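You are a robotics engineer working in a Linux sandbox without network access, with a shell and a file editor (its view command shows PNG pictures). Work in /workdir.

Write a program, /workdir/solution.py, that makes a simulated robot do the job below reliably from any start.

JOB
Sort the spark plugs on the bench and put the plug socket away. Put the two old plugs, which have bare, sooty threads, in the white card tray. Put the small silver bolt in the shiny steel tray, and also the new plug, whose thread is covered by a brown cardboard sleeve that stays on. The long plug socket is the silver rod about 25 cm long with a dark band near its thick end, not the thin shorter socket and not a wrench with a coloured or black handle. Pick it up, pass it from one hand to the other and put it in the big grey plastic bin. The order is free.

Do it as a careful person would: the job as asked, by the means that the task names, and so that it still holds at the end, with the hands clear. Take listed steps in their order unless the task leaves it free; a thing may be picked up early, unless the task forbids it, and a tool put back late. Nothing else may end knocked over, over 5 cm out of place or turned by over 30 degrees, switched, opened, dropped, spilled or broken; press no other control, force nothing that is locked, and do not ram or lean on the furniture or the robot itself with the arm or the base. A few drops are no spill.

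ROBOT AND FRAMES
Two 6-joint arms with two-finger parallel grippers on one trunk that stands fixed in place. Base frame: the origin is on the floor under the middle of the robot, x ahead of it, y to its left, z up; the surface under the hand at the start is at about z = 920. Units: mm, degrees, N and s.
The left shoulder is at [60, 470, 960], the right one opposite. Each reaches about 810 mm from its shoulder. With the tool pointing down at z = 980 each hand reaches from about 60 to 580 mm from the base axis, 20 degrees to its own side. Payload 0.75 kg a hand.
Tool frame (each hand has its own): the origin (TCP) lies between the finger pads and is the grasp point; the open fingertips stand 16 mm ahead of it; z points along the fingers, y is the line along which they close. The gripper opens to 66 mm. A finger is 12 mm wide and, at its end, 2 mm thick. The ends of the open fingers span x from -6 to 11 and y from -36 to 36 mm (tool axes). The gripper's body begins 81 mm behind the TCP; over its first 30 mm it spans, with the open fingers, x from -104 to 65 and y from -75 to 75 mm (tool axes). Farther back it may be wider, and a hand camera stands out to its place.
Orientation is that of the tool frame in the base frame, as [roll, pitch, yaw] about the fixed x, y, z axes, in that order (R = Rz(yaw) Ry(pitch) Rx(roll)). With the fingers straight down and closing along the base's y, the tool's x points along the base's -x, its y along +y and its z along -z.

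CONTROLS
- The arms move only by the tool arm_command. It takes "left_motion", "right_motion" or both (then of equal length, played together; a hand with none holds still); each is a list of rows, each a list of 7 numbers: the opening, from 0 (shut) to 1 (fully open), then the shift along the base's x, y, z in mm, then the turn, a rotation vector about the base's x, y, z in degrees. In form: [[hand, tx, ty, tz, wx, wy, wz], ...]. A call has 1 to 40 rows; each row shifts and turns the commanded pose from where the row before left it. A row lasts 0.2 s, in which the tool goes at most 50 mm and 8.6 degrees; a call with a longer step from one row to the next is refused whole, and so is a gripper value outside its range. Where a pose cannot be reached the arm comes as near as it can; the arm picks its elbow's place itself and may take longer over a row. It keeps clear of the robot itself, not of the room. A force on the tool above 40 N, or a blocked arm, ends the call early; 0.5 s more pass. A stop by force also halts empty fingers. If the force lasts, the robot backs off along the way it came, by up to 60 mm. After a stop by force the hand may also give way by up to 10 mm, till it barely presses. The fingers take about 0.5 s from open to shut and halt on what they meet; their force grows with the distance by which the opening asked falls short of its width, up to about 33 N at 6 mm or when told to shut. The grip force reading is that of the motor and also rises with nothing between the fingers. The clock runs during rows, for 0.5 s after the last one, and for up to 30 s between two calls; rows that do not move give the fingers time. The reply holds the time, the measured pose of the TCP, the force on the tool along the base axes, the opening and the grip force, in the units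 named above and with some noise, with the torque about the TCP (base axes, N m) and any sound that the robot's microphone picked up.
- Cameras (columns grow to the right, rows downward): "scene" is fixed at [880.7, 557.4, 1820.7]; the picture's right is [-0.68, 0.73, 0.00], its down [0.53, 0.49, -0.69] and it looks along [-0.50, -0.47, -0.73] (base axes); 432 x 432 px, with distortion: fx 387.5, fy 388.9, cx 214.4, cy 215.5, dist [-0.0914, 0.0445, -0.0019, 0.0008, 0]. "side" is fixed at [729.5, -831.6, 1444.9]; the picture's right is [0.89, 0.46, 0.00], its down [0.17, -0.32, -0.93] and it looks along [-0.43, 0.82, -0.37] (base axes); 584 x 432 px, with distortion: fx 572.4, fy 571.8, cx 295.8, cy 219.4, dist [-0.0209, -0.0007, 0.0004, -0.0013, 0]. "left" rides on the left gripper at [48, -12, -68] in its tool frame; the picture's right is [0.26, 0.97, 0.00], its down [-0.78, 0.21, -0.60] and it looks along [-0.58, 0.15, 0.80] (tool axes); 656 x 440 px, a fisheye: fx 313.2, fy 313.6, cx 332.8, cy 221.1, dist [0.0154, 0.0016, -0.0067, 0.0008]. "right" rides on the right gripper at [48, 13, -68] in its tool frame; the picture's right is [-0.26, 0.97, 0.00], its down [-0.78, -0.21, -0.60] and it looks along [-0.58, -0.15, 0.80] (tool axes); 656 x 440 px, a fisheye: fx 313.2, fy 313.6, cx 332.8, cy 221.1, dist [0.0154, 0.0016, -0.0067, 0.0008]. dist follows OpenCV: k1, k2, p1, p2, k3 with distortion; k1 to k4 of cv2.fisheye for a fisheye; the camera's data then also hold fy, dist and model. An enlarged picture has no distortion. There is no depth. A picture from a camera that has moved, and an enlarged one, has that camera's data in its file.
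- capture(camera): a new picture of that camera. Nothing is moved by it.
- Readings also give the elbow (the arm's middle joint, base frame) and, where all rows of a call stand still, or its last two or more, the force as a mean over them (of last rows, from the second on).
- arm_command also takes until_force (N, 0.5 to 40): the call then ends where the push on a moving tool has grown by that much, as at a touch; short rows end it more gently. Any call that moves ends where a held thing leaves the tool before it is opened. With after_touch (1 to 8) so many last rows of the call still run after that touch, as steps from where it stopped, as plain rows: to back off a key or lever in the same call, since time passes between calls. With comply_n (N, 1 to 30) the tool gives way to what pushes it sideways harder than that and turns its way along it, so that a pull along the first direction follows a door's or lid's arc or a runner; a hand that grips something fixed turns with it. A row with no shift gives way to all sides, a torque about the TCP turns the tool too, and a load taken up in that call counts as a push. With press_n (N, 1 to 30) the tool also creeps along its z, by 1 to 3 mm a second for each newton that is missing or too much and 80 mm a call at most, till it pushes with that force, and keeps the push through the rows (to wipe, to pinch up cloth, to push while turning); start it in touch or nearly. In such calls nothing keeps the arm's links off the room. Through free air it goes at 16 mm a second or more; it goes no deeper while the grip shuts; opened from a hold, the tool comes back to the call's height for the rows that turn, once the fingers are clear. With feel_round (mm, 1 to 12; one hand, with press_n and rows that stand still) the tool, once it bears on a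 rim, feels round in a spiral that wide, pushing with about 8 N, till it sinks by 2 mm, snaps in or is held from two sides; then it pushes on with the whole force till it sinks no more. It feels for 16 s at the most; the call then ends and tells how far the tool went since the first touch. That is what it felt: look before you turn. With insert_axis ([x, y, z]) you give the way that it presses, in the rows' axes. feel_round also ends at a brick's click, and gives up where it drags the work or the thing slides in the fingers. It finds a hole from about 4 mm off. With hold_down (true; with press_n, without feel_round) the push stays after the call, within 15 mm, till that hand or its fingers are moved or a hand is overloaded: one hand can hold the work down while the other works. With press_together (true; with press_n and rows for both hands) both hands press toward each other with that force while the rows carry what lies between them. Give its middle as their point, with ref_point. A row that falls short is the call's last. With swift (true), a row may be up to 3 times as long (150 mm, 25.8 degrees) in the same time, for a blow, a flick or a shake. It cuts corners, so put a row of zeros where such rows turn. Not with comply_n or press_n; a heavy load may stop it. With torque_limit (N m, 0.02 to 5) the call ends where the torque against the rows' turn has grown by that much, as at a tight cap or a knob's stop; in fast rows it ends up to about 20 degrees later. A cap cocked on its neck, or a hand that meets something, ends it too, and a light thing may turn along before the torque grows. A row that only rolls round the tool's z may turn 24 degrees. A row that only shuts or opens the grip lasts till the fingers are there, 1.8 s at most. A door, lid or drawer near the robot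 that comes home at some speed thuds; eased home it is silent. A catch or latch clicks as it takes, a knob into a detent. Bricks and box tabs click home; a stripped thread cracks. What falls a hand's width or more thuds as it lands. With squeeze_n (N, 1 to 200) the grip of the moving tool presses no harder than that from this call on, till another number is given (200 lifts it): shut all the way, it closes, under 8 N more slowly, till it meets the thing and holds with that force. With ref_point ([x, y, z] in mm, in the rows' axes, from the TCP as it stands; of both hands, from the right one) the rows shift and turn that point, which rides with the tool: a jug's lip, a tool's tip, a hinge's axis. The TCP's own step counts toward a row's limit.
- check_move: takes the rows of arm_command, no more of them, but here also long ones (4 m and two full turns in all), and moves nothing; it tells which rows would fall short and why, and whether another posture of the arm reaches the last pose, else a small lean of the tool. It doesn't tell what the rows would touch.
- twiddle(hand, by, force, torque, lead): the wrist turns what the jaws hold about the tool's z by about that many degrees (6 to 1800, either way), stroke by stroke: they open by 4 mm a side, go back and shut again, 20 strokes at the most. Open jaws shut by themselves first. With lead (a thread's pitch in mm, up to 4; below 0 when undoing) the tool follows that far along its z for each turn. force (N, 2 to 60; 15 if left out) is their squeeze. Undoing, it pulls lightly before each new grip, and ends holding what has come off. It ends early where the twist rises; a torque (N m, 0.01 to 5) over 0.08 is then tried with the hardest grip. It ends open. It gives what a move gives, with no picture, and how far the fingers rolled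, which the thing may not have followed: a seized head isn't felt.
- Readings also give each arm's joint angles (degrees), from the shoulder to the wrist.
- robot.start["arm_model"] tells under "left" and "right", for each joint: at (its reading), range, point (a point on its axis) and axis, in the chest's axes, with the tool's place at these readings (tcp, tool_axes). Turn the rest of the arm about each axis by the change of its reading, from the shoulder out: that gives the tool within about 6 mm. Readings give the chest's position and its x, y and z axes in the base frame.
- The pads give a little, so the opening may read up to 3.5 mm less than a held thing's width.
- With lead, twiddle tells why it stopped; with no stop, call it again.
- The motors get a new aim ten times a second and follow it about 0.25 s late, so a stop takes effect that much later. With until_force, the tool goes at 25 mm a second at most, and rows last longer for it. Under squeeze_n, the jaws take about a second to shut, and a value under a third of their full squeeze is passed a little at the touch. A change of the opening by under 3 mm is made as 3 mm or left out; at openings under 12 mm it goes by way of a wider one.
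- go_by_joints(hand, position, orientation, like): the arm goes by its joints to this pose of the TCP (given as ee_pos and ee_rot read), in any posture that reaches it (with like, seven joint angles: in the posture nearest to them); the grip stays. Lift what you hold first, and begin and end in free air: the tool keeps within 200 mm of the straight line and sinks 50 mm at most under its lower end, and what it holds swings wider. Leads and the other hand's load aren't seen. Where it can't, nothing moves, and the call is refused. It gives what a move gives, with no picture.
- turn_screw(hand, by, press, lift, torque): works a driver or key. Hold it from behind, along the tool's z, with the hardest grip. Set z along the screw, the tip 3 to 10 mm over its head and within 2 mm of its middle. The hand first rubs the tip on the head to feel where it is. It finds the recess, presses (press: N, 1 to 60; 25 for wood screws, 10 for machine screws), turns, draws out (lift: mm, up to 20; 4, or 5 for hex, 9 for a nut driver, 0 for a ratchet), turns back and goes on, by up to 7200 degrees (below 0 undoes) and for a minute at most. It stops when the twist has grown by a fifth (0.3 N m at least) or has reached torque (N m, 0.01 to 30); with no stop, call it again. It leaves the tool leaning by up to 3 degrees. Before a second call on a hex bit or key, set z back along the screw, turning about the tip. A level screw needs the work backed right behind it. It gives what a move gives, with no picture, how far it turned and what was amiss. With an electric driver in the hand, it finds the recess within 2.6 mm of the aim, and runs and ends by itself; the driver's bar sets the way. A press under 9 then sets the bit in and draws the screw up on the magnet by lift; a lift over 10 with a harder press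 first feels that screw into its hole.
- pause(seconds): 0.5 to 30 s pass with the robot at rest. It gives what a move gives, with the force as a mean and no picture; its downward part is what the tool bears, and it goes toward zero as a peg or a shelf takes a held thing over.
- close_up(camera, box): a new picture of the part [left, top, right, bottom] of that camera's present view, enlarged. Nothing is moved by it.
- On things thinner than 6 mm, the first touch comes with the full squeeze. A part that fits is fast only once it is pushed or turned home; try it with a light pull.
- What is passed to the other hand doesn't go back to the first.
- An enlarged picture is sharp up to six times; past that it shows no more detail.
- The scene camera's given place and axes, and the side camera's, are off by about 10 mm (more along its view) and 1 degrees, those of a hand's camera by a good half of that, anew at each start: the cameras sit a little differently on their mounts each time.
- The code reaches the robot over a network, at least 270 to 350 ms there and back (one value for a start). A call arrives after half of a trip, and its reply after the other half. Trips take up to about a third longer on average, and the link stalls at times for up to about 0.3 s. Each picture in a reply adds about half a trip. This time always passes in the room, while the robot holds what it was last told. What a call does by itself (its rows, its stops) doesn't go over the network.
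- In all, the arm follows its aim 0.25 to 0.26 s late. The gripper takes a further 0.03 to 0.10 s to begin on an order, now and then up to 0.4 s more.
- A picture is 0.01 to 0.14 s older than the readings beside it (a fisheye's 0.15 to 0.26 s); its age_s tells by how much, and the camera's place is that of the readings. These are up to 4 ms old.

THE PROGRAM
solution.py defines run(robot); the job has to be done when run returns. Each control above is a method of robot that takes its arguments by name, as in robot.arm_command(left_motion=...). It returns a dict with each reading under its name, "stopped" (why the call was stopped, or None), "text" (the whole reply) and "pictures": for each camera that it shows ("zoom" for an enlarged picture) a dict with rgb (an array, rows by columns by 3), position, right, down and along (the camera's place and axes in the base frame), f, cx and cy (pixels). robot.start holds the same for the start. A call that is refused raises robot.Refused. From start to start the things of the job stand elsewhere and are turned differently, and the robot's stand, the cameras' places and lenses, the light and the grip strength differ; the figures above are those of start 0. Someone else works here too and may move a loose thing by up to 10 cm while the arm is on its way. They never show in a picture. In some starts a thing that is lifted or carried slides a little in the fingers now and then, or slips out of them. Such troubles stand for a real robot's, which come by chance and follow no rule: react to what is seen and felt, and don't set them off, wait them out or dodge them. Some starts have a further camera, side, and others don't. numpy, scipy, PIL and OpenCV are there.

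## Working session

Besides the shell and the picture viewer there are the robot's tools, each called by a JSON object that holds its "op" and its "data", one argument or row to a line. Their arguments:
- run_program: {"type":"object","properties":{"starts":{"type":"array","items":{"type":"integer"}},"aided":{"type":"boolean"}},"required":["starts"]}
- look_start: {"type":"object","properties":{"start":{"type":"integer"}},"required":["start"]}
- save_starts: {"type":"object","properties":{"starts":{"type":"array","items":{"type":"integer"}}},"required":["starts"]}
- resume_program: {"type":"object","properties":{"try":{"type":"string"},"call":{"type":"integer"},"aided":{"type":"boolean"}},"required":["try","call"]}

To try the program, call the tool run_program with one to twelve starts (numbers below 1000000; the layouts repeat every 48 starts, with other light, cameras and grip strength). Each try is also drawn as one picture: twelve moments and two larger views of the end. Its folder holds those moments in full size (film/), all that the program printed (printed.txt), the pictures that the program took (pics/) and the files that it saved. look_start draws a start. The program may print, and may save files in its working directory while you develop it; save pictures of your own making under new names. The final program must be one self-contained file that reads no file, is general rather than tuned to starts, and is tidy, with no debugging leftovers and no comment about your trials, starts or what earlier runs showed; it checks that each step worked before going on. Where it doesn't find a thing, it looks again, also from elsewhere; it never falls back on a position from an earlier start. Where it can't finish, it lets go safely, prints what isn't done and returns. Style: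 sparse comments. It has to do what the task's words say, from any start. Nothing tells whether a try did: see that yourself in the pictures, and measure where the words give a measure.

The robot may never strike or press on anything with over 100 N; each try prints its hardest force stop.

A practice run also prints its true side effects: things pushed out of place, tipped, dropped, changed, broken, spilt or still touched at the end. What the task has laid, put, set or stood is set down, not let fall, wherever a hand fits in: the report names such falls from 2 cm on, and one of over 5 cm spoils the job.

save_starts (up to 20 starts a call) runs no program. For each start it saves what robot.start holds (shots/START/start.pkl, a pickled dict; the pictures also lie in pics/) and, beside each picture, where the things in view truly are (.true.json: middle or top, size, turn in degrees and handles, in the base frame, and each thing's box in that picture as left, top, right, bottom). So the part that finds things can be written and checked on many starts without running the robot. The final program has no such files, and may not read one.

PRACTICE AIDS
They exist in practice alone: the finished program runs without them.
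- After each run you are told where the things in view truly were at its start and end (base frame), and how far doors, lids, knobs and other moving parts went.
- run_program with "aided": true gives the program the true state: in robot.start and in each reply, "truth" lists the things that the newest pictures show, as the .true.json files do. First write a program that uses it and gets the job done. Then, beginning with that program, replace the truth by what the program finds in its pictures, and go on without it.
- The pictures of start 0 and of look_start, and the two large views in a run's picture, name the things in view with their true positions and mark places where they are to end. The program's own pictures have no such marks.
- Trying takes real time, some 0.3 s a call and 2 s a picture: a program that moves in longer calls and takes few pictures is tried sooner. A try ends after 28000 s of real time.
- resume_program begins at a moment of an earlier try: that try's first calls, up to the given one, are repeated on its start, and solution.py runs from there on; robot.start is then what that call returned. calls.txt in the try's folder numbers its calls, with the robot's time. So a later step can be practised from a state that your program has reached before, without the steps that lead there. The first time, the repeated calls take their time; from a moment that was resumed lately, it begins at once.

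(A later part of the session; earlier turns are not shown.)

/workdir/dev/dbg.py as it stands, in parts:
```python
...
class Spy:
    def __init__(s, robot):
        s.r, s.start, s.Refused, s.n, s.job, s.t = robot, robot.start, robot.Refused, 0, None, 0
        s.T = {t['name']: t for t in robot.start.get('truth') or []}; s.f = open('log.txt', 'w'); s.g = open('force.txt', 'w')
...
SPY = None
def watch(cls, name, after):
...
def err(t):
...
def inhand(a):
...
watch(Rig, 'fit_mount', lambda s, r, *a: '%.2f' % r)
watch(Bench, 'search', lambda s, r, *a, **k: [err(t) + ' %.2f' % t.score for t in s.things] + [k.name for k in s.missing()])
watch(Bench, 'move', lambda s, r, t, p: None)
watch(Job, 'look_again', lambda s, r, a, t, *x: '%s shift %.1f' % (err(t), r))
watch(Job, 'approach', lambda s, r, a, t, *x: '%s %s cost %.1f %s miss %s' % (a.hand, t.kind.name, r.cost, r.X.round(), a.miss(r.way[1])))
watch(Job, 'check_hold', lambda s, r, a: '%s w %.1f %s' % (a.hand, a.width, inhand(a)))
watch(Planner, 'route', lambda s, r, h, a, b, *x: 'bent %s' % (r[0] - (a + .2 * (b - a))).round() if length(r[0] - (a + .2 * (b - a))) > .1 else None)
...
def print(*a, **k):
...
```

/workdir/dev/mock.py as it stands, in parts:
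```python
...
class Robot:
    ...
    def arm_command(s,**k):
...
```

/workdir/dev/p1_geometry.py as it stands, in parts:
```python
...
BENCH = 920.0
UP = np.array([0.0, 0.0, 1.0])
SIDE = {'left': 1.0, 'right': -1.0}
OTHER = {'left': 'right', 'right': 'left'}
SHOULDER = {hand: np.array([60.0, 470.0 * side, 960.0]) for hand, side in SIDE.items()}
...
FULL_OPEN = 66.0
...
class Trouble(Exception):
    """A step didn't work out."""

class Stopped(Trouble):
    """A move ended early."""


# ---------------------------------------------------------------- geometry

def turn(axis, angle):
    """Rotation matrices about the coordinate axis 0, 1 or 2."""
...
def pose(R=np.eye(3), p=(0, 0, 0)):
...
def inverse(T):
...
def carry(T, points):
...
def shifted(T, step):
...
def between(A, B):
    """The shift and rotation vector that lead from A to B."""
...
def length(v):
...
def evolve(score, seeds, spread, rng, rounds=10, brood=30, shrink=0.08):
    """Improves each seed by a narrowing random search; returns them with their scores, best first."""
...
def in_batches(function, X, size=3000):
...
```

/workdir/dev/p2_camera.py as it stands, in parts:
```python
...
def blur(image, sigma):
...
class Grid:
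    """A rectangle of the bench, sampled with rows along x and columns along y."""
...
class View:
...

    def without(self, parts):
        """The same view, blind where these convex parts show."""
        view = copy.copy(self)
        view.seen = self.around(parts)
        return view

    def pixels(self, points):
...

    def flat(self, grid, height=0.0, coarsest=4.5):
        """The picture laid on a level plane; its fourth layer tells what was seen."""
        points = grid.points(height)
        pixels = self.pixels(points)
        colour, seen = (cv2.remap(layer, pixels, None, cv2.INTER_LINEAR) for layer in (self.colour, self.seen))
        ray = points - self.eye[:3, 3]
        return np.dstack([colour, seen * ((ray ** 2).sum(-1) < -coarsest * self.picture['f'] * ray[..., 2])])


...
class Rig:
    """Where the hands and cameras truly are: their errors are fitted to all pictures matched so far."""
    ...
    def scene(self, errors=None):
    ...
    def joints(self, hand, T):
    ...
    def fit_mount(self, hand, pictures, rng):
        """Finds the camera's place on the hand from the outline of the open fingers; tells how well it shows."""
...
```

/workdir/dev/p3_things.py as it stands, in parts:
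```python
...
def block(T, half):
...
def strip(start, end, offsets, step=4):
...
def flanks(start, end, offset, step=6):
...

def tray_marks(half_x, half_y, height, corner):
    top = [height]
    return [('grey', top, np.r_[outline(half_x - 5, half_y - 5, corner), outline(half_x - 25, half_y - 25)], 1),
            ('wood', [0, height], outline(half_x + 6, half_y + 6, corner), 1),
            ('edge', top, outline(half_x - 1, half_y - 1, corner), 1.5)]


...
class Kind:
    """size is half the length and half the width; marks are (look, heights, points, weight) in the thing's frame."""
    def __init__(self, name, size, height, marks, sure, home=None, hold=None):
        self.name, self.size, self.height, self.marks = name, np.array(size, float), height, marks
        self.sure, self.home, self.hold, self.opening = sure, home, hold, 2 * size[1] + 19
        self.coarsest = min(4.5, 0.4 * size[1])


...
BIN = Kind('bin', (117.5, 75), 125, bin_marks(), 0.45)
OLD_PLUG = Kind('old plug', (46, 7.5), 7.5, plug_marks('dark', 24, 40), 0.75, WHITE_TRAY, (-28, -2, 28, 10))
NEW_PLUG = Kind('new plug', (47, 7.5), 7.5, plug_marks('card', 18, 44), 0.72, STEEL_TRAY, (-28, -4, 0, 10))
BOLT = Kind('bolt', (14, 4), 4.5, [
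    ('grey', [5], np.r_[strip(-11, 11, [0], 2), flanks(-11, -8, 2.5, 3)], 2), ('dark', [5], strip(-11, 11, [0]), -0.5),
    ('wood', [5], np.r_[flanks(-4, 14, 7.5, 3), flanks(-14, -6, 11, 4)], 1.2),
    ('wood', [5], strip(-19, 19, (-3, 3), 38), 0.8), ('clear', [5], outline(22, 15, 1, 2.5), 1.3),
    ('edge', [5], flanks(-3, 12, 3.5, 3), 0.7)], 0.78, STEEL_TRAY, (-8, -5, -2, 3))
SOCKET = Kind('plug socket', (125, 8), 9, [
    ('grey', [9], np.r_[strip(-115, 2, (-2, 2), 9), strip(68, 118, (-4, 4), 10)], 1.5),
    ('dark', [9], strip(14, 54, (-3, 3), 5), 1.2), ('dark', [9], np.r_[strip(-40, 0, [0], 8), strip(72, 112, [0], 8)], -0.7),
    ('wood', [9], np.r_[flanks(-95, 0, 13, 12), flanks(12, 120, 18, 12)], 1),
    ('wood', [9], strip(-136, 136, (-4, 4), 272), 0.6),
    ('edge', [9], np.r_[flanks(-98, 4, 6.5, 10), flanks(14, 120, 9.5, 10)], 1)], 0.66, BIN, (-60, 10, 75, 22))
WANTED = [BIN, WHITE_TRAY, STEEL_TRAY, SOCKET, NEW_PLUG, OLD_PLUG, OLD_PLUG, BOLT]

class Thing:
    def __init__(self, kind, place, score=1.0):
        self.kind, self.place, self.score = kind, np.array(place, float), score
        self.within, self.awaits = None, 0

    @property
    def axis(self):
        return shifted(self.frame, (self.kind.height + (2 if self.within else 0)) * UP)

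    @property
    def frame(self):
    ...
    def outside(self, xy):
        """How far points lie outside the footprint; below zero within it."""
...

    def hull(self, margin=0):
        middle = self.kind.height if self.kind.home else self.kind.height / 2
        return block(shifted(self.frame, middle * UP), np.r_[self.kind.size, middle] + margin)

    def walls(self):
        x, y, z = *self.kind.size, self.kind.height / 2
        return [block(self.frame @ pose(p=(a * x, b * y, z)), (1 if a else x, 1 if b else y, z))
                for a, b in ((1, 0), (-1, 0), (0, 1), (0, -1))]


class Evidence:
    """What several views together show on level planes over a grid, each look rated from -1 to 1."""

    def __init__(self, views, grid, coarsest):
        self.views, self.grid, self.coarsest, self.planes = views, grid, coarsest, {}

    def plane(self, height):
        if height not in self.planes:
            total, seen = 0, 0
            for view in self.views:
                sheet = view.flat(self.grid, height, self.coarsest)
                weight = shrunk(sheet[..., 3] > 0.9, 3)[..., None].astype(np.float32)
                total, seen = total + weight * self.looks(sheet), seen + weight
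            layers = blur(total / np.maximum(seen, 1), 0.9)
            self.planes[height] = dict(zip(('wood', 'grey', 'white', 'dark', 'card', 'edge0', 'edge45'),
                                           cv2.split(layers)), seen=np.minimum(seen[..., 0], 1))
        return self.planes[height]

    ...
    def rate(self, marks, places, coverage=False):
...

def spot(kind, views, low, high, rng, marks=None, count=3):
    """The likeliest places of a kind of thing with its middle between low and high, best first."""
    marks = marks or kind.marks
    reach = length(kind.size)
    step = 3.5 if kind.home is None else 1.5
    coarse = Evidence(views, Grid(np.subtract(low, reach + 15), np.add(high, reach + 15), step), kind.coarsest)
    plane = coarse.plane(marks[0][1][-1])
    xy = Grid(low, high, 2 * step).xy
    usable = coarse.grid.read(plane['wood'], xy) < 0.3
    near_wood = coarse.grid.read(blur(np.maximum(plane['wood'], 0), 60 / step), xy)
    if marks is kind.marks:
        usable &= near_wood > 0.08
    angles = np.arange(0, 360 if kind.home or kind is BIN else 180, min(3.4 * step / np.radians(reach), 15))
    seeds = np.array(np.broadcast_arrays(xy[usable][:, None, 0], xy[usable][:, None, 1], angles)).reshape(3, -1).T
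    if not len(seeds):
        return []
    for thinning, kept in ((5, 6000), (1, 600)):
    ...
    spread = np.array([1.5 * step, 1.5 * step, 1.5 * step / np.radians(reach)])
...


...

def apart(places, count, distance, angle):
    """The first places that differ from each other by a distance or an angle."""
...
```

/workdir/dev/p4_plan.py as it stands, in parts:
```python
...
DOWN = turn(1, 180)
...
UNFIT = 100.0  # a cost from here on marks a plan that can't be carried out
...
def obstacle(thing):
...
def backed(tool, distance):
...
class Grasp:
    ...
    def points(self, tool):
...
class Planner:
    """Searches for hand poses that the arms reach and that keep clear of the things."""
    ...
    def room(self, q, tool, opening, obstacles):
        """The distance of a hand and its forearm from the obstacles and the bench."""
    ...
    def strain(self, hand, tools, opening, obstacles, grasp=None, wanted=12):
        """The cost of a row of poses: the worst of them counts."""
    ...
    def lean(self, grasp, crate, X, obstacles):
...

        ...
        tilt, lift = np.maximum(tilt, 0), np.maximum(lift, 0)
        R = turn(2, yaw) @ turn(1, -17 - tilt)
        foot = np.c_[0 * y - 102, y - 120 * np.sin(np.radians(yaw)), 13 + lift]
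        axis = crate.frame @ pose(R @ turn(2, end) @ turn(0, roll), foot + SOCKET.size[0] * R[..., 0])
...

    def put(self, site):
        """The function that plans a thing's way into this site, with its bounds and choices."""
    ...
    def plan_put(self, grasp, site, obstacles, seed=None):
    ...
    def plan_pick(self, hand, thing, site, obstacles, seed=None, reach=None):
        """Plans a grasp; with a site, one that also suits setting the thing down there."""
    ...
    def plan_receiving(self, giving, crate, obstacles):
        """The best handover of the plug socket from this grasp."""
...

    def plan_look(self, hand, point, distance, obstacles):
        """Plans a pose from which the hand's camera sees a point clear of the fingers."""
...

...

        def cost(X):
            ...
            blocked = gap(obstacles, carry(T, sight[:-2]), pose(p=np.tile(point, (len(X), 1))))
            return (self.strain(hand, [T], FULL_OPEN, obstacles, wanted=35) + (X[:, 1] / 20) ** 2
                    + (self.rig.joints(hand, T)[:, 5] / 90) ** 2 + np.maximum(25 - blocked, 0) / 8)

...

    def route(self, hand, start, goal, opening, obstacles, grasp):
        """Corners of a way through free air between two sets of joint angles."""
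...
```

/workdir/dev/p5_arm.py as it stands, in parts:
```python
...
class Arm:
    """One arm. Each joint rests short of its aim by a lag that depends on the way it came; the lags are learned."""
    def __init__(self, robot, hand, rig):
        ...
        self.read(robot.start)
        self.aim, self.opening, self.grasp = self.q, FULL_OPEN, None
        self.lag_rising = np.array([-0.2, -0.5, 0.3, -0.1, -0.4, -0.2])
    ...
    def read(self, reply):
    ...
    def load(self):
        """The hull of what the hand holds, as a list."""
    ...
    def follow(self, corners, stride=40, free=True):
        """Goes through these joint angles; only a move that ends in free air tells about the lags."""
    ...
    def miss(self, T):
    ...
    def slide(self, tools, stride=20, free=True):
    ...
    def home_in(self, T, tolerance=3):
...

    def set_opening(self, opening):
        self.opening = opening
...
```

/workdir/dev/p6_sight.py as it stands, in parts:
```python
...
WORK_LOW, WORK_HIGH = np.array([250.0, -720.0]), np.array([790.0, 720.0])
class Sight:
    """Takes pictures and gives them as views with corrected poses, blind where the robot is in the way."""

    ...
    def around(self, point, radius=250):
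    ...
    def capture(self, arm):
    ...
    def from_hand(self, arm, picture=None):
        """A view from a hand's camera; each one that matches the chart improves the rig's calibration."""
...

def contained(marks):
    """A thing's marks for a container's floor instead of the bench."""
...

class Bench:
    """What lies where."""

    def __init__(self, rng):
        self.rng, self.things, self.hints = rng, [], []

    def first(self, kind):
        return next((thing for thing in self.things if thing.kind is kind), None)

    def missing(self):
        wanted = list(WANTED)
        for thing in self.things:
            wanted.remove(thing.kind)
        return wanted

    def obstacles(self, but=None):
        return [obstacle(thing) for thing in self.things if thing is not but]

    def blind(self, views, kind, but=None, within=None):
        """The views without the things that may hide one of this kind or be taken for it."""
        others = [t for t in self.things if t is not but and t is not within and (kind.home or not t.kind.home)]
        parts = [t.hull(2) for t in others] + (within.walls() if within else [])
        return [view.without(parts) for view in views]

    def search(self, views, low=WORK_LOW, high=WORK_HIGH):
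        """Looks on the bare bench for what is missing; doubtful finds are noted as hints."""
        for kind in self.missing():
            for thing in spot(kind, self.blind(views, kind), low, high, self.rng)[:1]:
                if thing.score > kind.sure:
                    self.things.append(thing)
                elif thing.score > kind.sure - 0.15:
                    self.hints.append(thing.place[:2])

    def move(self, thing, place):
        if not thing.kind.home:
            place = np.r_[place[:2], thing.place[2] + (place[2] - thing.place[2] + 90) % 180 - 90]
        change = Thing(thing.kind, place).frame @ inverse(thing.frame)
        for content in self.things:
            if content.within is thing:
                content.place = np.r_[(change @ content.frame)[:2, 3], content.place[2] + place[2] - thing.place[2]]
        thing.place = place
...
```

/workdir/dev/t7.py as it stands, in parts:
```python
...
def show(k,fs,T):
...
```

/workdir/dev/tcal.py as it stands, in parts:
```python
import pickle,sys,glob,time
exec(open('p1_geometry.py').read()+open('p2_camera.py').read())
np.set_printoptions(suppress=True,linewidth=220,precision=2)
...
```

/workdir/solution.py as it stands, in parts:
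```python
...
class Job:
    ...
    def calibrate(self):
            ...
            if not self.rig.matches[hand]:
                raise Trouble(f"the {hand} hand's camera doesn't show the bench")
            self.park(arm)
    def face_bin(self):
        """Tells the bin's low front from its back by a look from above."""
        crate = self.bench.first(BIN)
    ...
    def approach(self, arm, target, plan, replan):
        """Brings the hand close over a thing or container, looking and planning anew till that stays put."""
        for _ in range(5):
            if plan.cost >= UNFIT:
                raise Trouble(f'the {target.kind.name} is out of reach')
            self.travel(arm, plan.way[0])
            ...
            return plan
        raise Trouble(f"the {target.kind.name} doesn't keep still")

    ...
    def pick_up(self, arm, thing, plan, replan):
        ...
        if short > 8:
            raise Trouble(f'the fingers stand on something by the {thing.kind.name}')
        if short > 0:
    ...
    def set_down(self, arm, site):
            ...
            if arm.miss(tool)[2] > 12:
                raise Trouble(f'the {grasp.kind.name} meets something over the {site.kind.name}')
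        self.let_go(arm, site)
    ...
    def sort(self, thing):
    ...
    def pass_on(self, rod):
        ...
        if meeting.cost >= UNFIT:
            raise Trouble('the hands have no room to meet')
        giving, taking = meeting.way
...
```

View /tmp/v.png

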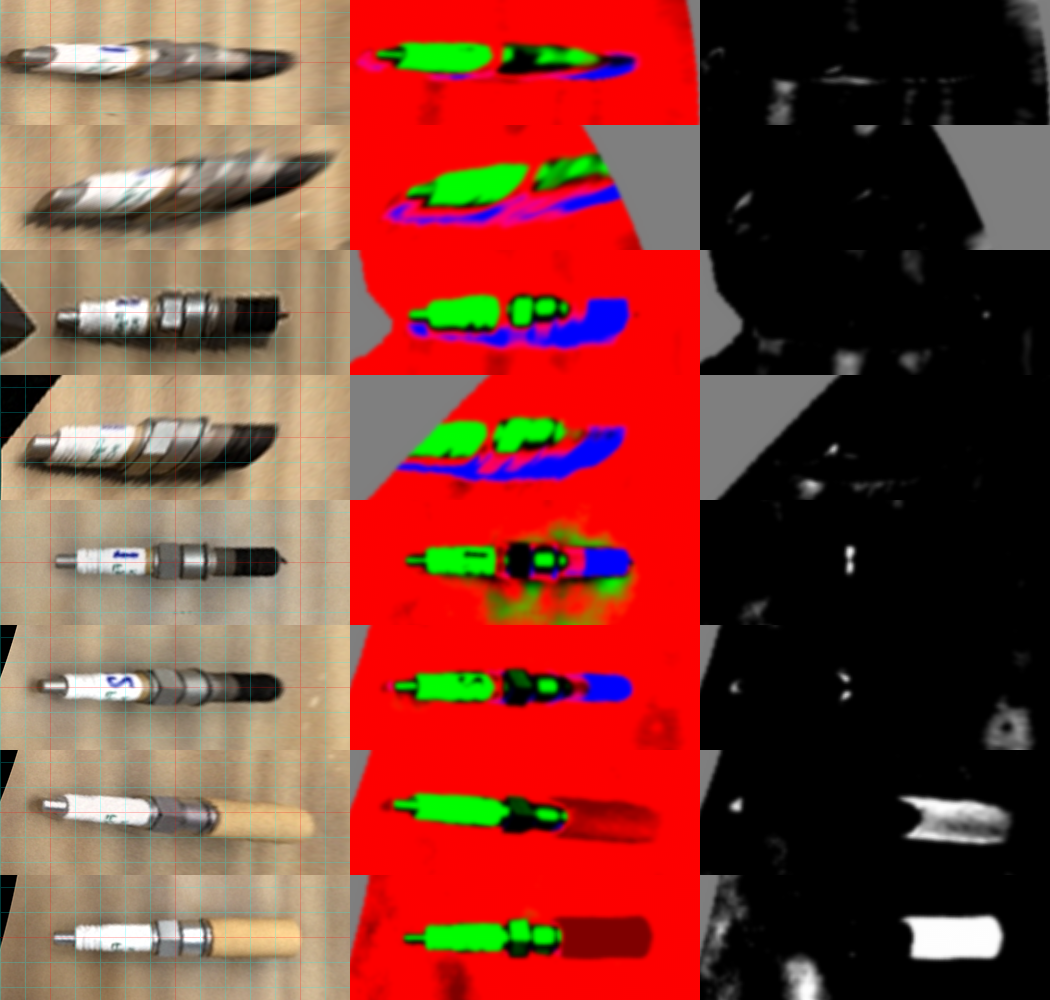

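```bash
cd /workdir/dev; mkdir -p old13; cp p*.py old13/; python3 - <<'E'
import re
def sub(f,a,b,n=1):
    s=open(f).read(); assert s.count(a)>=1,(f,a); open(f,'w').write(s.replace(a,b) if n==0 else s.replace(a,b,n))
f='p2_camera.py'
sub(f,'''    def without(self, parts):
        """The same view, blind where these convex parts show."""
        view = copy.copy(self)
        view.seen = self.around(parts)
        return view
''','''    def without(self, parts, floor=np.eye(4)):
        """The same view, blind where these convex parts show, and with a floor taken for the bench."""
        view = copy.copy(self)
        view.seen, view.eye = self.around(parts), inverse(floor) @ self.eye
        return view
''')
sub(f,'''    def flat(self, grid, height=0.0, coarsest=4.5):
        """The picture laid on a level plane; its fourth layer tells what was seen."""
''','''    def flat(self, grid, height=0.0, coarsest=4.5, flattest=0.0):
        """The picture laid on a level plane; its fourth layer tells what was seen finely and steeply enough."""
''')
sub(f,'''        ray = points - self.eye[:3, 3]
        return np.dstack([colour, seen * ((ray ** 2).sum(-1) < -coarsest * self.picture['f'] * ray[..., 2])])
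''','''        distance, drop = length(points - self.eye[:3, 3]), self.eye[2, 3] - BENCH - height
        usable = (distance ** 2 < coarsest * self.picture['f'] * drop) & (drop > flattest * distance)
        return np.dstack([colour, seen * usable])
''')
f='p3_things.py'
sub(f,'''        self.coarsest = min(4.5, 0.4 * size[1])
''','''        self.coarsest, self.flattest = min(4.5, 0.4 * size[1]), 0.52 if home else 0.2

    def contained(self, marks, sure):
        """Notes what it looks like on a container's floor."""
        self.inside = Kind(self.name, self.size, self.height, marks, sure, self.home, self.hold)
''')
sub(f,'''WANTED = [''','''OLD_PLUG.contained(contained_plug_marks('dark', 24, 40), 0.6)
NEW_PLUG.contained(contained_plug_marks('wood', 18, 44), 0.6)
BOLT.contained([('edge', [5], np.r_[flanks(-3, 12, 3.2, 2), flanks(-12, -8, 5, 2)], 2),
                ('edge', [5], np.array([(s, d, 0) for s in (-14, 14) for d in (-2, 0, 2)], float), 1),
                ('edge', [5], np.r_[flanks(18, 26, 3.2, 2), flanks(-26, -18, 4, 2)], -0.7)], 0.4)
SOCKET.contained([('dark', [9], strip(14, 54, (-3, 3), 5), 1), ('dark', [9], strip(72, 112, [0], 8), -0.5),
                  ('edge', [9], np.r_[flanks(-98, 4, 6, 10), flanks(14, 120, 9, 10)], 2)], 0.45)
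WANTED = [''')
sub(f,'''def tray_marks(''','''def contained_plug_marks(look, start, end):
    z = [7]
    return [('white', z, strip(-35, -11, (-2, 2)), 1), (look, z, strip(start, end, (-3, 3)), 2),
            (look, z, flanks(start, end, 15), -0.7), (look, z, strip(-35, -11, [0]), -0.5),
            ('edge', z, np.r_[flanks(-36, -10, 6), flanks(-5, 42, 8)], 1.5)]


def tray_marks(''')
sub(f,'''    def __init__(self, kind, place, score=1.0):
        self.kind, self.place, self.score = kind, np.array(place, float), score
        self.within, self.awaits = None, 0

    @property
    def axis(self):
        return shifted(self.frame, (self.kind.height + (2 if self.within else 0)) * UP)
''','''    """place is x, y and yaw; score tells how well it matched in the pictures, shown how much of it they showed."""

    def __init__(self, kind, place, within=None, score=1.0, shown=1.0):
        self.kind, self.place, self.within = kind, np.array(place, float), within
        self.score, self.shown, self.awaits = score, shown, 0

    @property
    def axis(self):
        return self.floor(self.kind, self.within) @ shifted(self.frame, self.kind.height * UP)

    @staticmethod
    def floor(kind, container):
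        """What takes a thing from lying on the bench to lying in a container: the plug socket lies aslant in the bin."""
        if container and container.kind is BIN and kind is SOCKET:
            foot = container.frame @ pose(p=BIN_FOOT)
            return foot @ pose(turn(1, -BIN_SLOPE)) @ pose(p=(BIN_FOOT[2] - kind.height) * UP) @ inverse(foot)
        return pose(p=2 * UP if container else 0 * UP)
''')
sub(f,'''OLD_PLUG = Kind(''','''BIN_FOOT, BIN_SLOPE = np.array([-102.0, 0.0, 13.0]), 17
OLD_PLUG = Kind(''')
sub(f,'''    def hull(self, margin=0):
        middle = self.kind.height if self.kind.home else self.kind.height / 2
        return block(shifted(self.frame, middle * UP), np.r_[self.kind.size, middle] + margin)
''','''    def hull(self, margin=0):
        middle = self.kind.height if self.kind.home else self.kind.height / 2
        return block(self.axis @ pose(p=(middle - self.kind.height) * UP), np.r_[self.kind.size, middle] + margin)
''')
sub(f,'''        x, y, z = *self.kind.size, self.kind.height / 2
        return [block(self.frame @ pose(p=(a * x, b * y, z)), (1 if a else x, 1 if b else y, z))
                for a, b in ((1, 0), (-1, 0), (0, 1), (0, -1))]
''','''        x, y, z = *self.kind.size, self.kind.height / 2
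        front = z / 2 if self.kind is BIN else z
        return [block(self.frame @ pose(p=(a * x, b * y, h)), (1 if a else x, 1 if b else y, h))
                for a, b, h in ((1, 0, front), (-1, 0, z), (0, 1, z), (0, -1, z))]
''')
sub(f,'''    def __init__(self, views, grid, coarsest):
        self.views, self.grid, self.coarsest, self.planes = views, grid, coarsest, {}
''','''    def __init__(self, views, grid, kind):
        self.views, self.grid, self.kind, self.planes = views, grid, kind, {}
''')
sub(f,"view.flat(self.grid, height, self.coarsest)","view.flat(self.grid, height, self.kind.coarsest, self.kind.flattest)")
s=open(f).read();i=s.index('def spot(');j=s.index('def apart(')
s=s[:i]+'''def spot(kind, views, low, high, rng, within=None):
    """The likeliest place of a kind of thing with its middle between low and high."""
    marks, reach = (kind.inside if within else kind).marks, length(kind.size)
    step = 3.5 if kind.home is None else 1.5
    coarse = Evidence(views, Grid(np.subtract(low, reach + 15), np.add(high, reach + 15), step), kind)
    plane = coarse.plane(marks[0][1][-1])
    xy = Grid(low, high, 2 * step).xy
    if within:
        usable = (coarse.grid.read(plane['seen'], xy) > 0.5) & (within.outside(xy) < 0)
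    else:
        near_wood = coarse.grid.read(blur(np.maximum(plane['wood'], 0), 60 / step), xy)
        usable = (coarse.grid.read(plane['wood'], xy) < 0.3) & (near_wood > 0.08)
    angles = np.arange(0, 360 if kind.home or kind is BIN else 180, min(3.4 * step / np.radians(reach), 15))
    seeds = np.array(np.broadcast_arrays(xy[usable][:, None, 0], xy[usable][:, None, 1], angles)).reshape(3, -1).T
    if not len(seeds):
        return Thing(kind, [*low, 0], within, 0, 0)
    for thinning, kept in ((5, 6000), (1, 600)):
        sparse = [(look, z, points[::thinning], weight) for look, z, points, weight in marks]
        seeds = seeds[np.argsort(-in_batches(lambda X: coarse.rate(sparse, X), seeds))[:kept]]
    spread = np.array([1.5 * step, 1.5 * step, 1.5 * step / np.radians(reach)])
    seeds = evolve(lambda X: coarse.rate(marks, X), apart(seeds, 24, 10, 20), spread, rng)[0]
    found = [settle(kind, views, [seed, seed + [0, 0, 180]], step, rng, within) for seed in apart(seeds, 4, 15, 360)]
    return max(found, key=lambda thing: thing.score)


def settle(kind, views, seeds, spread, rng, within=None):
    """The thing that fits best near some places."""
    marks, reach, seeds = (kind.inside if within else kind).marks, length(kind.size), np.array(seeds)
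    grid = Grid(seeds[:, :2].min(0) - reach - 30, seeds[:, :2].max(0) + reach + 30, 0.8 if kind.home else 1.2)
    evidence = Evidence(views, grid, kind)
    spread = spread * np.array([1, 1, 1 / np.radians(reach)])
    best, score = evolve(lambda X: evidence.rate(marks, X), np.repeat(seeds, 3, 0), spread, rng, 14, shrink=0.05)
    shown = evidence.rate(marks, best[:1], True)[0]
    thing = Thing(kind, best[0], within, score[0] / max(shown, 0.7), shown)
    if kind.home and len(views) == 1:
        # the marks lie on its round back, which a slanting view shifts along its axis
        eye = carry(inverse(thing.frame), [views[0].eye[:3, 3]])[0]
        thing.place[:2] += 0.7 * kind.height * np.clip(eye[0] / length(eye[1:]), -1.6, 1.6) * thing.frame[:2, 0]
    return thing


'''+s[j:]
open(f,'w').write(s)
f='p4_plan.py'
sub(f,"R = turn(2, yaw) @ turn(1, -17 - tilt)","R = turn(2, yaw) @ turn(1, -BIN_SLOPE - tilt)")
sub(f,"foot = np.c_[0 * y - 102, y - 120 * np.sin(np.radians(yaw)), 13 + lift]","foot = BIN_FOOT + np.c_[0 * y, y - 120 * np.sin(np.radians(yaw)), lift]")
f='p5_arm.py'
sub(f,"self.aim, self.opening, self.grasp = self.q, FULL_OPEN, None","self.aim, self.opening, self.grasp, self.way = self.q, FULL_OPEN, None, None")
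sub(f,'''    def set_opening(self, opening):''','''    def holds(self, grasp):
        return 3 < self.width < 2 * grasp.kind.size[1] + 9

    def withdraw(self):
        """Leaves by the way it came in."""
        if self.way:
            start, above, midway = self.way[:3]
            self.slide([midway, above] if length(self.miss(above)) > length(between(midway, above)[:3]) else [above])
            self.home_in(above, 6)
            self.slide([start])
            self.way = None

    def set_opening(self, opening):''')
s=open('p6_sight.py').read();i=s.index('def contained(marks)')
s=s[:i]+'''class Bench:
    """What lies where."""

    def __init__(self, rng):
        self.rng, self.things, self.hints = rng, [], []

    def first(self, kind):
        return next((thing for thing in self.things if thing.kind is kind), None)

    def missing(self):
        wanted = list(WANTED)
        for thing in self.things:
            wanted.remove(thing.kind)
        return wanted

    def unsorted(self):
        return [t for t in self.things if t.kind.home and not (t.within and t.within.kind is t.kind.home)]

    def obstacles(self, but=None):
        return [obstacle(thing) for thing in self.things if thing is not but]

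    def forget(self, thing):
        self.things.remove(thing)
        self.hints.append(thing.place[:2])

    def blind(self, views, kind, but=None, within=None):
        """The views without the things that may hide one of this kind or be taken for it."""
        others = [t for t in self.things if t is not but and t is not within and (kind.home or not t.kind.home)]
        parts = [t.hull(2) for t in others] + (within.walls() if within else [])
        return [view.without(parts, Thing.floor(kind, within)) for view in views]

    def add(self, thing):
        self.things.append(thing)
        for content in self.things:
            if content.within and content.within.kind is thing.kind:
                before, content.within = content.within, thing
                self.carry_along(content, before, thing.place)

    def search(self, views, low=WORK_LOW, high=WORK_HIGH, skip=()):
        """Looks on the bare bench for what is missing; doubtful finds are noted as hints."""
        low, high, kinds = np.maximum(low, WORK_LOW), np.minimum(high, WORK_HIGH), self.missing()
        for kind in skip:
            kinds.remove(kind)
        for kind in kinds:
            thing = spot(kind, self.blind(views, kind), low, high, self.rng)
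            if thing.score > kind.sure:
                self.add(thing)
            elif thing.score > kind.sure - 0.15:
                self.hints.append(thing.place[:2])

    def search_in(self, container, views):
        middle, reach = container.place[:2], length(container.kind.size)
        for kind in self.missing():
            if kind.home:
                thing = spot(kind, self.blind(views, kind, None, container), middle - reach, middle + reach, self.rng, container)
                if thing.score > kind.inside.sure + 0.1:
                    self.add(thing)

    @staticmethod
    def carry_along(content, container, place):
        twist = (place[2] - container.place[2] + 90) % 180 - 90
        offset = turn(2, twist)[:2, :2] @ (content.place[:2] - container.place[:2])
        content.place = np.r_[place[:2] + offset, content.place[2] + twist]

    def move(self, thing, place):
        if not thing.kind.home:
            place = np.r_[place[:2], thing.place[2] + (place[2] - thing.place[2] + 90) % 180 - 90]
        for content in self.things:
            if content.within is thing:
                self.carry_along(content, thing, place)
        thing.place = place

    def locate(self, thing, views):
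        """What the views show at or near a thing's place, each by itself or else all together."""
        kind, within, middle = thing.kind, thing.within, thing.place[:2]
        views, sure = self.blind(views, kind, thing, within), (kind.inside if within else kind).sure
        sights = []
        for group in [[view] for view in views] + [views] * (len(views) > 1):
            sights.append(settle(kind, group, [thing.place], 4, self.rng, within))
            if sights[-1].shown > 0.8 and sights[-1].score > (0.7 if kind is BIN else sure):
                return sights[-1]
        if sights[-1].shown < 0.6:
            return sights[-1]
        found = max((sight for sight in sights if sight.shown >= 0.6), key=lambda sight: sight.score)
        other = spot(kind, views, middle - 115, middle + 115, self.rng, within)
        return other if other.shown > 0.7 and other.score > max(found.score + 0.08, sure - 0.04) else found

    def track(self, thing, views):
        """Follows a thing to where the views show it, and tells whether they do; forgets it if it is gone."""
        found = self.locate(thing, views)
        seen = found.shown >= 0.6 and found.score > (thing.kind.inside if thing.within else thing.kind).sure - 0.12
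        if seen:
            self.move(thing, found.place)
        elif found.shown > 0.75 and not thing.within:
            self.forget(thing)
        return seen

    def update(self, views, middle=None):
        """Tracks all that stands on the bare bench, or only what is near a point; returns what was seen."""
        near = [t for t in self.things if not t.within and (middle is None or t.outside(middle[:2]) < 200)]
        return [t for t in sorted(near, key=lambda t: WANTED.index(t.kind)) if self.track(t, views)]

    def free_places(self, kind, views, wish):
        """Stretches of bare bench that would take a thing, nearest to a point first."""
        site = Kind('bench', kind.size + [22, 30], 0, [], 0)
        x, y = site.size
        marks = [('clear', [0], strip(-x, x, np.linspace(-y, y, 9), 8), 1)]
        places = self.rng.uniform([320, -500, 0], [620, 500, 180], (6000, 3))
        evidence = Evidence(self.blind(views, kind), Grid(WORK_LOW - 100, WORK_HIGH, 3), site)
        places = places[evidence.rate(marks, places) > 0.3]
        return [Thing(site, place) for place in apart(places[np.argsort(length(places[:, :2] - wish))], 8, 50, 45)]
'''
open('p6_sight.py','w').write(s)
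E
cat > p7_job.py <<'E'

# ---------------------------------------------------------------- the job

PARKED = np.array([0.0, -30.0, 92.0, 0.0, 112.0, 0.0])
ORDER = [NEW_PLUG, BOLT, OLD_PLUG, SOCKET]
MOST_SETBACKS = 8


class Job:
    def __init__(self, robot):
        self.robot, self.rng = robot, np.random.default_rng(0)
        self.rig = Rig(robot.start['pictures']['scene'])
        self.arms = {hand: Arm(robot, hand, self.rig) for hand in SIDE}
        self.sight = Sight(robot, self.arms, self.rig, self.rng)
        self.planner, self.bench = Planner(self.rig, self.rng), Bench(self.rng)
        self.receiver = self.faced = self.task = None
        self.setbacks = collections.Counter()

    # moving about

    def go(self, arm, q):
        if abs(q - arm.q).max() > 2.5:
            obstacles = self.bench.obstacles() + self.arms[OTHER[arm.hand]].obstacles()
            opening = max(arm.width, arm.opening)
            arm.follow(self.planner.route(arm.hand, arm.q, q, opening, obstacles, arm.grasp))

    def travel(self, arm, tool):
        arm.withdraw()
        self.go(arm, self.rig.joints(arm.hand, tool))
        arm.home_in(tool, 6)

    def park(self, *arms):
        for arm in arms or self.arms.values():
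            if not arm.grasp:
                arm.withdraw()
                self.go(arm, PARKED)

    def work_with(self, hand):
        self.park(self.arms[OTHER[hand]])
        return self.arms[hand]

    def holder(self):
        return next((arm for arm in self.arms.values() if arm.grasp), None)

    # getting to know the bench

    def look_at(self, xy, hands=SIDE, distance=250):
        """A close view of a spot from the nearest hand that gets one, as a list."""
        point = np.r_[xy, BENCH]
        for hand in sorted(hands, key=lambda hand: length(point - SHOULDER[hand])):
            plan = self.planner.plan_look(hand, point, distance, self.bench.obstacles(), self.arms[hand].grasp)
            if plan.cost < UNFIT:
                arm = self.work_with(hand)
                arm.opening = 0 if arm.grasp else FULL_OPEN
                self.travel(arm, plan.way[0])
                return [self.sight.from_hand(arm)]
        return []

    def calibrate(self, arm):
        hand = arm.hand
        pictures = [self.robot.start['pictures'][hand], self.sight.capture(arm)]
        for x, y, yaw in ((370, 400, 0), (400, 270, -35), (330, 200, -70), (380, 520, 30)):
            if len(self.rig.matches[hand]) < 2:
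                arm.slide([pose(turn(2, yaw * SIDE[hand]) @ turn(1, -10) @ DOWN, (x, y * SIDE[hand], 1160))], 40)
                pictures.append(self.sight.capture(arm))
                if len(pictures) == 3 and not self.rig.matches[hand]:
                    self.rig.fit_mount(hand, pictures, self.rng)
                self.sight.from_hand(arm, pictures[-1])
        if not self.rig.matches[hand]:
            raise Trouble(f"the {hand} hand's camera doesn't show the bench")
        self.park(arm)

    def survey(self):
        """Finds out afresh where everything lies."""
        self.park()
        overview = self.sight.overview()
        for arm in self.arms.values():
            if not self.rig.matches[arm.hand]:
                self.calibrate(arm)
        overview.eye = self.rig.scene()
        self.bench.update([overview])
        holder = self.holder()
        self.bench.search([overview], skip=[holder.grasp.kind] if holder else [])
        if not holder:
            self.find_missing(overview)
            self.face_bin()

    def find_missing(self, overview):
        """Looks from close by: at doubtful spots, where the fixed camera can't see, and then all over the bench."""
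        grid = Grid((320, -600), (700, 600), 20)
        hidden = grid.xy[self.bench.blind([overview], OLD_PLUG)[0].flat(grid, 7, OLD_PLUG.coarsest)[..., 3] < 0.5]
        spots = [np.array([x, y]) for x in (390.0, 560.0) for y in np.arange(-500.0, 501, 200)]
        spots.sort(key=lambda xy: abs(xy[1]) / 30 - (length(hidden - xy) < 130).sum())
        spots += [thing.place[:2] for thing in self.bench.things if not thing.kind.home]
        visited = []
        while self.bench.missing() and (self.bench.hints or spots) and len(visited) < 25:
            xy = self.bench.hints.pop(0) if self.bench.hints else spots.pop(0)
            if all(length(xy - other) > 40 for other in visited):
                visited.append(xy)
                for view in self.look_at(xy):
                    self.bench.update([view], xy)
                    self.bench.search([view], xy - 200, xy + 200)
                    for container in [t for t in self.bench.things if not t.kind.home and t.outside(xy) < 60]:
                        self.bench.search_in(container, [view])
        self.bench.hints.clear()

    def face_bin(self):
        """Tells the bin's low front from its back by a look from above."""
        crate = self.bench.first(BIN)
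        if crate and crate is not self.faced:
            views = self.look_at(crate.place[:2], distance=340)
            if views and self.bench.track(crate, views):
                crate.place = settle(BIN, views, [crate.place, crate.place + [0, 0, 180]], 3, self.rng).place
            self.faced = crate

    def look_round(self, arm, target):
        """Brings a target's surroundings up to date; returns the views and whether the target shows in them."""
        middle = target.frame[:3, 3]
        views = [self.sight.from_hand(arm), self.sight.around(middle)]
        seen = target in self.bench.update(views, middle)
        if target.within and target in self.bench.things:
            seen = self.bench.track(target, views)
        return views, seen or target.kind not in WANTED

    def look_again(self, arm, target):
        """Makes sure of a target's place, if need be from a better viewpoint; tells how far it has moved."""
        before = target.place[:2]
        if not self.look_round(arm, target)[1]:
            views = self.look_at(before, [arm.hand], 200) if target in self.bench.things else []
            if not (views and self.bench.track(target, views)):
                if target in self.bench.things:
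                    self.bench.forget(target)
                raise Trouble(f"the {target.kind.name} doesn't show where it was")
        return length(target.place[:2] - before)

    def stayed(self, arm, target):
        """A last look before the hand goes down."""
        before = target.place[:2]
        if target in self.bench.things and not target.within:
            found = self.bench.locate(target, [self.sight.from_hand(arm), self.sight.around(target.frame[:3, 3])])
            if found.score > target.kind.sure and length(found.place[:2] - before) > 12:
                self.bench.move(target, found.place)
                return False
        return True

    # handling

    def approach(self, arm, target, plan, replan):
        """Brings the hand close over a thing or container, looking and planning anew till that stays put."""
        for _ in range(5):
            if plan.cost >= UNFIT:
                raise OutOfReach(f'the {target.kind.name} is out of reach')
            arm.opening = 0 if arm.grasp else FULL_OPEN
            self.travel(arm, plan.way[0])
            hover = arm.tool
            shift = self.look_again(arm, target)
            plan = replan(plan.X if shift < 15 else None)
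            change = between(hover, plan.way[0])
            if plan.cost >= UNFIT or length(change[:3]) > 30 or length(change[3:]) > 15:
                continue
            if length(arm.miss(hover)) > 1:
                self.travel(arm, plan.way[0])
            arm.opening, arm.way = 0 if arm.grasp else target.kind.opening, plan.way
            arm.slide(plan.way[:2])
            if self.stayed(arm, target):
                arm.home_in(plan.way[1])
                return plan
            plan = replan(None)
        raise Trouble(f"the {target.kind.name} doesn't keep still")

    def check_hold(self, arm, grasp):
        if not arm.holds(grasp):
            raise Trouble(f"the {grasp.kind.name} isn't in the {arm.hand} hand")

    def pick_up(self, thing, plan, replan):
        arm = self.work_with(plan.grasp.hand)
        plan = self.approach(arm, thing, plan, lambda seed: replan(arm.hand, seed))
        midway, goal = plan.way[2:]
        arm.slide([midway, shifted(goal, -2 * UP)], 10, free=False)
        short = arm.miss(goal)[2]
        if short > 8:
            raise Trouble(f'the fingers stand on something by the {thing.kind.name}')
        if short > 0:
            arm.slide([shifted(goal, -(2 + min(short, 4)) * UP)], free=False)
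        arm.set_opening(0)
        self.check_hold(arm, plan.grasp)
        self.bench.things.remove(thing)
        arm.grasp = plan.grasp
        arm.withdraw()
        self.check_hold(arm, plan.grasp)

    def set_down(self, arm, site):
        grasp = arm.grasp

        def replan(seed):
            return self.planner.plan_put(grasp, site, self.bench.obstacles(), seed)

        way = self.approach(arm, site, replan(None), replan).way
        self.check_hold(arm, grasp)
        for tool in way[2:]:
            arm.slide([tool], 12, free=False)
            if arm.miss(tool)[2] > 12:
                raise Trouble(f'the {grasp.kind.name} meets something over the {site.kind.name}')
        within = site if site.kind in WANTED else None
        axis = inverse(Thing.floor(grasp.kind, within)) @ arm.tool @ inverse(grasp.grip)
        thing = Thing(grasp.kind, [*axis[:2, 3], np.degrees(np.arctan2(axis[1, 0], axis[0, 0]))], within)
        self.bench.add(thing)
        arm.let_go()
        arm.withdraw()
        arm.set_opening(FULL_OPEN)
        return thing

    def check_placed(self, arm, thing):
        """Looks whether a thing lies in its container; if it doesn't show there, whether it lies beside it."""
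        views, seen = self.look_round(arm, thing)
        if not seen:
            closer = self.look_at(thing.place[:2], [arm.hand], 260 if thing.kind is SOCKET else 190)
            seen, views = closer and self.bench.track(thing, closer), closer + views
        if not seen:
            middle = thing.place[:2]
            beside = spot(thing.kind, self.bench.blind(views, thing.kind, thing), middle - 150, middle + 150, self.rng)
            if beside.score > thing.kind.sure:
                thing.place, thing.within = beside.place, None
                raise Trouble(f'the {thing.kind.name} lies beside the {thing.kind.home.name}')
            print(f"The {thing.kind.name} was set down in the {thing.kind.home.name}, but doesn't show clearly there.")

    def lay_aside(self, arm):
        """Sets what a hand holds on the bare bench, where both hands reach if there is room."""
        kind = arm.grasp.kind
        home = self.bench.first(kind.home)
        wish = np.array([400, np.clip(home.place[1], -60, 60) if home else arm.tool[1, 3]])
        for site in self.bench.free_places(kind, [self.sight.from_hand(arm), self.sight.overview()], wish):
            if self.planner.plan_put(arm.grasp, site, self.bench.obstacles()).cost < 15:
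                return self.set_down(arm, site)
        raise Trouble(f'no free place for the {kind.name}')

    def home_of(self, kind):
        home = self.bench.first(kind.home)
        if not home:
            raise OutOfReach(f'the {kind.home.name} is not to be seen')
        home.awaits = sum(t.kind.home is kind.home for t in self.bench.unsorted()) + bool(self.holder())
        return home

    def fetch(self, thing):
        """Picks a thing up in a way that suits what comes next."""
        home, passing = self.home_of(thing.kind), thing.kind is SOCKET and not self.receiver
        site = None if passing else home

        def plan_for(hand, seed=None):
            reach = None if thing.kind is not SOCKET else (-60, -15) if passing else (35, 70)
            return self.planner.plan_pick(hand, thing, site, self.bench.obstacles(thing), seed, reach)

        def best_plan():
            plans = []
            for hand in hands:
                if not plans or plans[0].cost > 3:
                    plan = plan_for(hand)
                    if passing and plan.cost < UNFIT:
                        later = self.planner.plan_receiving(plan.grasp, home, self.bench.obstacles(thing))
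                        plan = plan._replace(cost=plan.cost + later.cost)
                    plans.append(plan)
            return min(plans, key=lambda plan: plan.cost)

        hands = sorted(SIDE, key=lambda hand: length(home.frame[:3, 3] - SHOULDER[hand]), reverse=passing)
        if thing.kind is SOCKET and self.receiver:
            hands = [self.receiver]
        plan = best_plan()
        if plan.cost >= UNFIT and site:
            site = None
            plan = best_plan()
        self.pick_up(thing, plan, plan_for)

    def hand_over(self, giver):
        taker = self.arms[OTHER[giver.hand]]
        meeting = self.planner.plan_receiving(giver.grasp, self.home_of(SOCKET), self.bench.obstacles())
        if meeting.cost >= UNFIT:
            raise OutOfReach('the hands have no room to meet')
        giving, taking = meeting.way
        self.park(taker)
        self.travel(giver, giving)
        taking = giver.tool @ inverse(giving) @ taking
        taker.opening = FULL_OPEN
        self.travel(taker, backed(taking, 70))
        self.sight.from_hand(taker)
        self.check_hold(giver, giver.grasp)
        taker.opening, taker.way = 50, [backed(taking, d) for d in (70, 60, 30)]
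        taker.slide([backed(taking, 35), taking])
        taker.home_in(taking)
        taker.set_opening(0)
        self.check_hold(taker, meeting.grasp)
        self.receiver, taker.grasp, taker.way = taker.hand, meeting.grasp, None
        giver.way = [backed(giver.tool, d) for d in (70, 60, 30)]
        giver.let_go(50)
        self.park(giver)
        self.check_hold(taker, taker.grasp)

    def deliver(self, arm):
        kind = arm.grasp.kind
        if kind is SOCKET and not self.receiver:
            self.hand_over(arm)
        else:
            self.check_placed(arm, self.set_down(arm, self.home_of(kind)))

    # the course of the work

    def recover(self):
        """Takes stock of the hands after a setback and brings them into free air."""
        reply = self.robot.pause(seconds=1.5)
        for arm in self.arms.values():
            arm.read(reply)
            if arm.grasp and not arm.holds(arm.grasp):
                self.bench.hints.insert(0, (arm.tool @ inverse(arm.grasp.grip))[:2, 3])
                arm.grasp = None
        for arm in sorted(self.arms.values(), key=lambda arm: bool(arm.grasp)):
            if not arm.grasp and arm.opening == 0:
                arm.let_go()
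            arm.withdraw()

    def next_thing(self):
        things = [t for t in self.bench.unsorted()
                  if self.setbacks[t.kind] < MOST_SETBACKS and self.bench.first(t.kind.home)]
        self.rng.shuffle(things)
        return min(things, key=lambda t: (self.setbacks[t.kind], ORDER.index(t.kind)), default=None)

    def step(self, stuck):
        """Does the next part of the job; tells whether there was one."""
        holder = self.holder()
        if holder:
            self.task = holder.grasp.kind
            if stuck or self.setbacks[self.task] >= MOST_SETBACKS:
                self.lay_aside(holder)
            else:
                self.deliver(holder)
            return True
        if self.bench.missing() and self.setbacks['search'] < 2 and not self.next_thing():
            self.setbacks['search'] += 1
            self.survey()
            return True
        thing = self.next_thing()
        if thing:
            self.task = thing.kind
            self.fetch(thing)
        return bool(thing)

    def work(self):
        troubles, in_a_row, last = 0, 0, None
        while troubles < 4 * MOST_SETBACKS and in_a_row < MOST_SETBACKS:
            try:
                if last:
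                    self.recover()
                if last or not self.sight.chart:
                    self.survey()
                if not self.step(isinstance(last, OutOfReach) or in_a_row > 2):
                    break
                in_a_row, last = 0, None
            except (Trouble, self.robot.Refused) as trouble:
                print(f'Setback: {trouble}.')
                self.setbacks[self.task] += 1
                troubles, in_a_row, last = troubles + 1, in_a_row + 1, trouble

    def finish(self):
        """Lets go of anything still held, clears the hands and tells what isn't done."""
        for arm in self.arms.values():
            try:
                if arm.grasp:
                    arm.lower_and_let_go()
                self.park(arm)
            except (Trouble, self.robot.Refused) as trouble:
                print(f"The {arm.hand} hand isn't clear: {trouble}.")
        undone = [kind for kind in self.bench.missing() if kind.home] + [thing.kind for thing in self.bench.unsorted()]
        for kind in undone:
            print(f"Not done: the {kind.name} isn't known to be in the {kind.home.name}.")
        if not self.receiver:
            print("Not done: the plug socket wasn't passed from hand to hand.")
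        elif not undone:
            print('Done: the plugs and the bolt are in their trays, and the plug socket is in the bin.')


def run(robot):
    job = Job(robot)
    try:
        job.work()
    finally:
        job.finish()
E
python3 - <<'E'
def sub(f,a,b,n=1):
    s=open(f).read(); assert s.count(a)>=1,(f,a); open(f,'w').write(s.replace(a,b) if n==0 else s.replace(a,b,n))
sub('p1_geometry.py','''class Stopped(Trouble):
    """A move ended early."""
''','''class Stopped(Trouble):
    """A move ended early."""


class OutOfReach(Trouble):
    """No plan gets the hand to where it has to go."""
''')
s=open('p5_arm.py').read()
s+='''
    def let_go(self, opening=22):
        self.grasp = None
        self.set_opening(max(self.width + 11, opening))

    def lower_and_let_go(self):
        """Lowers what the hand holds till it meets something, opens and rises again."""
        start = self.tool
        drop = self.load()[0][:, 2].min() + 5 - BENCH
        rows = [[0, 0, 0, -drop / 20, 0, 0, 0]] * 20
        self.read(self.robot.arm_command(**{f'{self.hand}_motion': rows}, until_force=15))
        self.aim, self.way = self.q, [start] * 3
        self.let_go()
'''
open('p5_arm.py','w').write(s)
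f='p4_plan.py'
sub(f,"def plan_look(self, hand, point, distance, obstacles):","def plan_look(self, hand, point, distance, obstacles, grasp):")
sub(f,"self.strain(hand, [T], FULL_OPEN, obstacles, wanted=35)","self.strain(hand, [T], FULL_OPEN, obstacles, grasp, 35)")
f='dbg.py'
sub(f,"watch(Job, 'check_hold', lambda s, r, a: '%s w %.1f %s' % (a.hand, a.width, inhand(a)))","""watch(Job, 'check_hold', lambda s, r, a, g: '%s w %.1f %s' % (a.hand, a.width, inhand(a)) if a.grasp else None)
watch(Bench, 'locate', lambda s, r, t, v: '%s %.2f shown %.2f%s moved %.0f' % (err(r), r.score, r.shown, ' in' if t.within else '', length(r.place[:2] - t.place[:2])) if t.within or t is SPY.target or length(r.place[:2] - t.place[:2]) > 12 and r.shown > .6 or r.shown > .6 and r.score < t.kind.sure else None)
watch(Bench, 'search_in', lambda s, r, c, v: [err(t) + ' %.2f' % t.score for t in s.things if t.within is c])
watch(Bench, 'forget', lambda s, r, t: err(t))
watch(Job, 'look_at', lambda s, r, xy, *a, **k: '%s %d' % (np.round(xy), len(r)))
_ap = Job.approach
def approach(j, a, t, *x):
    SPY.target = t; return _ap(j, a, t, *x)
Job.approach = approach""")
sub(f,"s.r, s.start, s.Refused, s.n, s.job, s.t = robot, robot.start, robot.Refused, 0, None, 0","s.r, s.start, s.Refused, s.n, s.job, s.t, s.target = robot, robot.start, robot.Refused, 0, None, 0, None")
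sub(f,"watch(Job, 'look_again', lambda s, r, a, t, *x: '%s shift %.1f' % (err(t), r))\n","")
sub(f,"[err(t) + ' %.2f' % t.score for t in s.things] + [k.name for k in s.missing()])","' '.join([t.kind.name[:5] + err(t)[len(t.kind.name):].split(']')[-2][1:] + '] %.2f' % t.score for t in s.things if t.score != 1] + ['MISSING ' + k.name for k in s.missing()]))")
E
./build.sh dbg.py; export OMP_NUM_THREADS=1 OPENBLAS_NUM_THREADS=1; timeout 500 python3 mock.py 0 2>&1 | tail -5; cut -c1-200 /tmp/mock0/log.txt | grep -v from_hand | head -60
```

```text
1792 ../solution.py
crash, see log
#2 2s   File "solution.py", line 1096, in follow
  File "solution.py", line 1111, in play
  File "solution.py", line 1078, in send
  File "solution.py", line 1723, in call
KeyError: 'left_joint angles'

During handling of the above exception, another exception occurred:

Traceback (most recent call last):
  File "solution.py", line 1789, in run
  File "solution.py", line 1705, in run
  File "solution.py", line 1688, in finish
  File "solution.py", line 1357, in park
  File "solution.py", line 1346, in go
  File "solution.py", line 1096, in follow
  File "solution.py", line 1111, in play
  File "solution.py", line 1078, in send
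  File "solution.py", line 1723, in call
KeyError: 'left_joint angles'

#2 2s end cpu 0 wall 0
```

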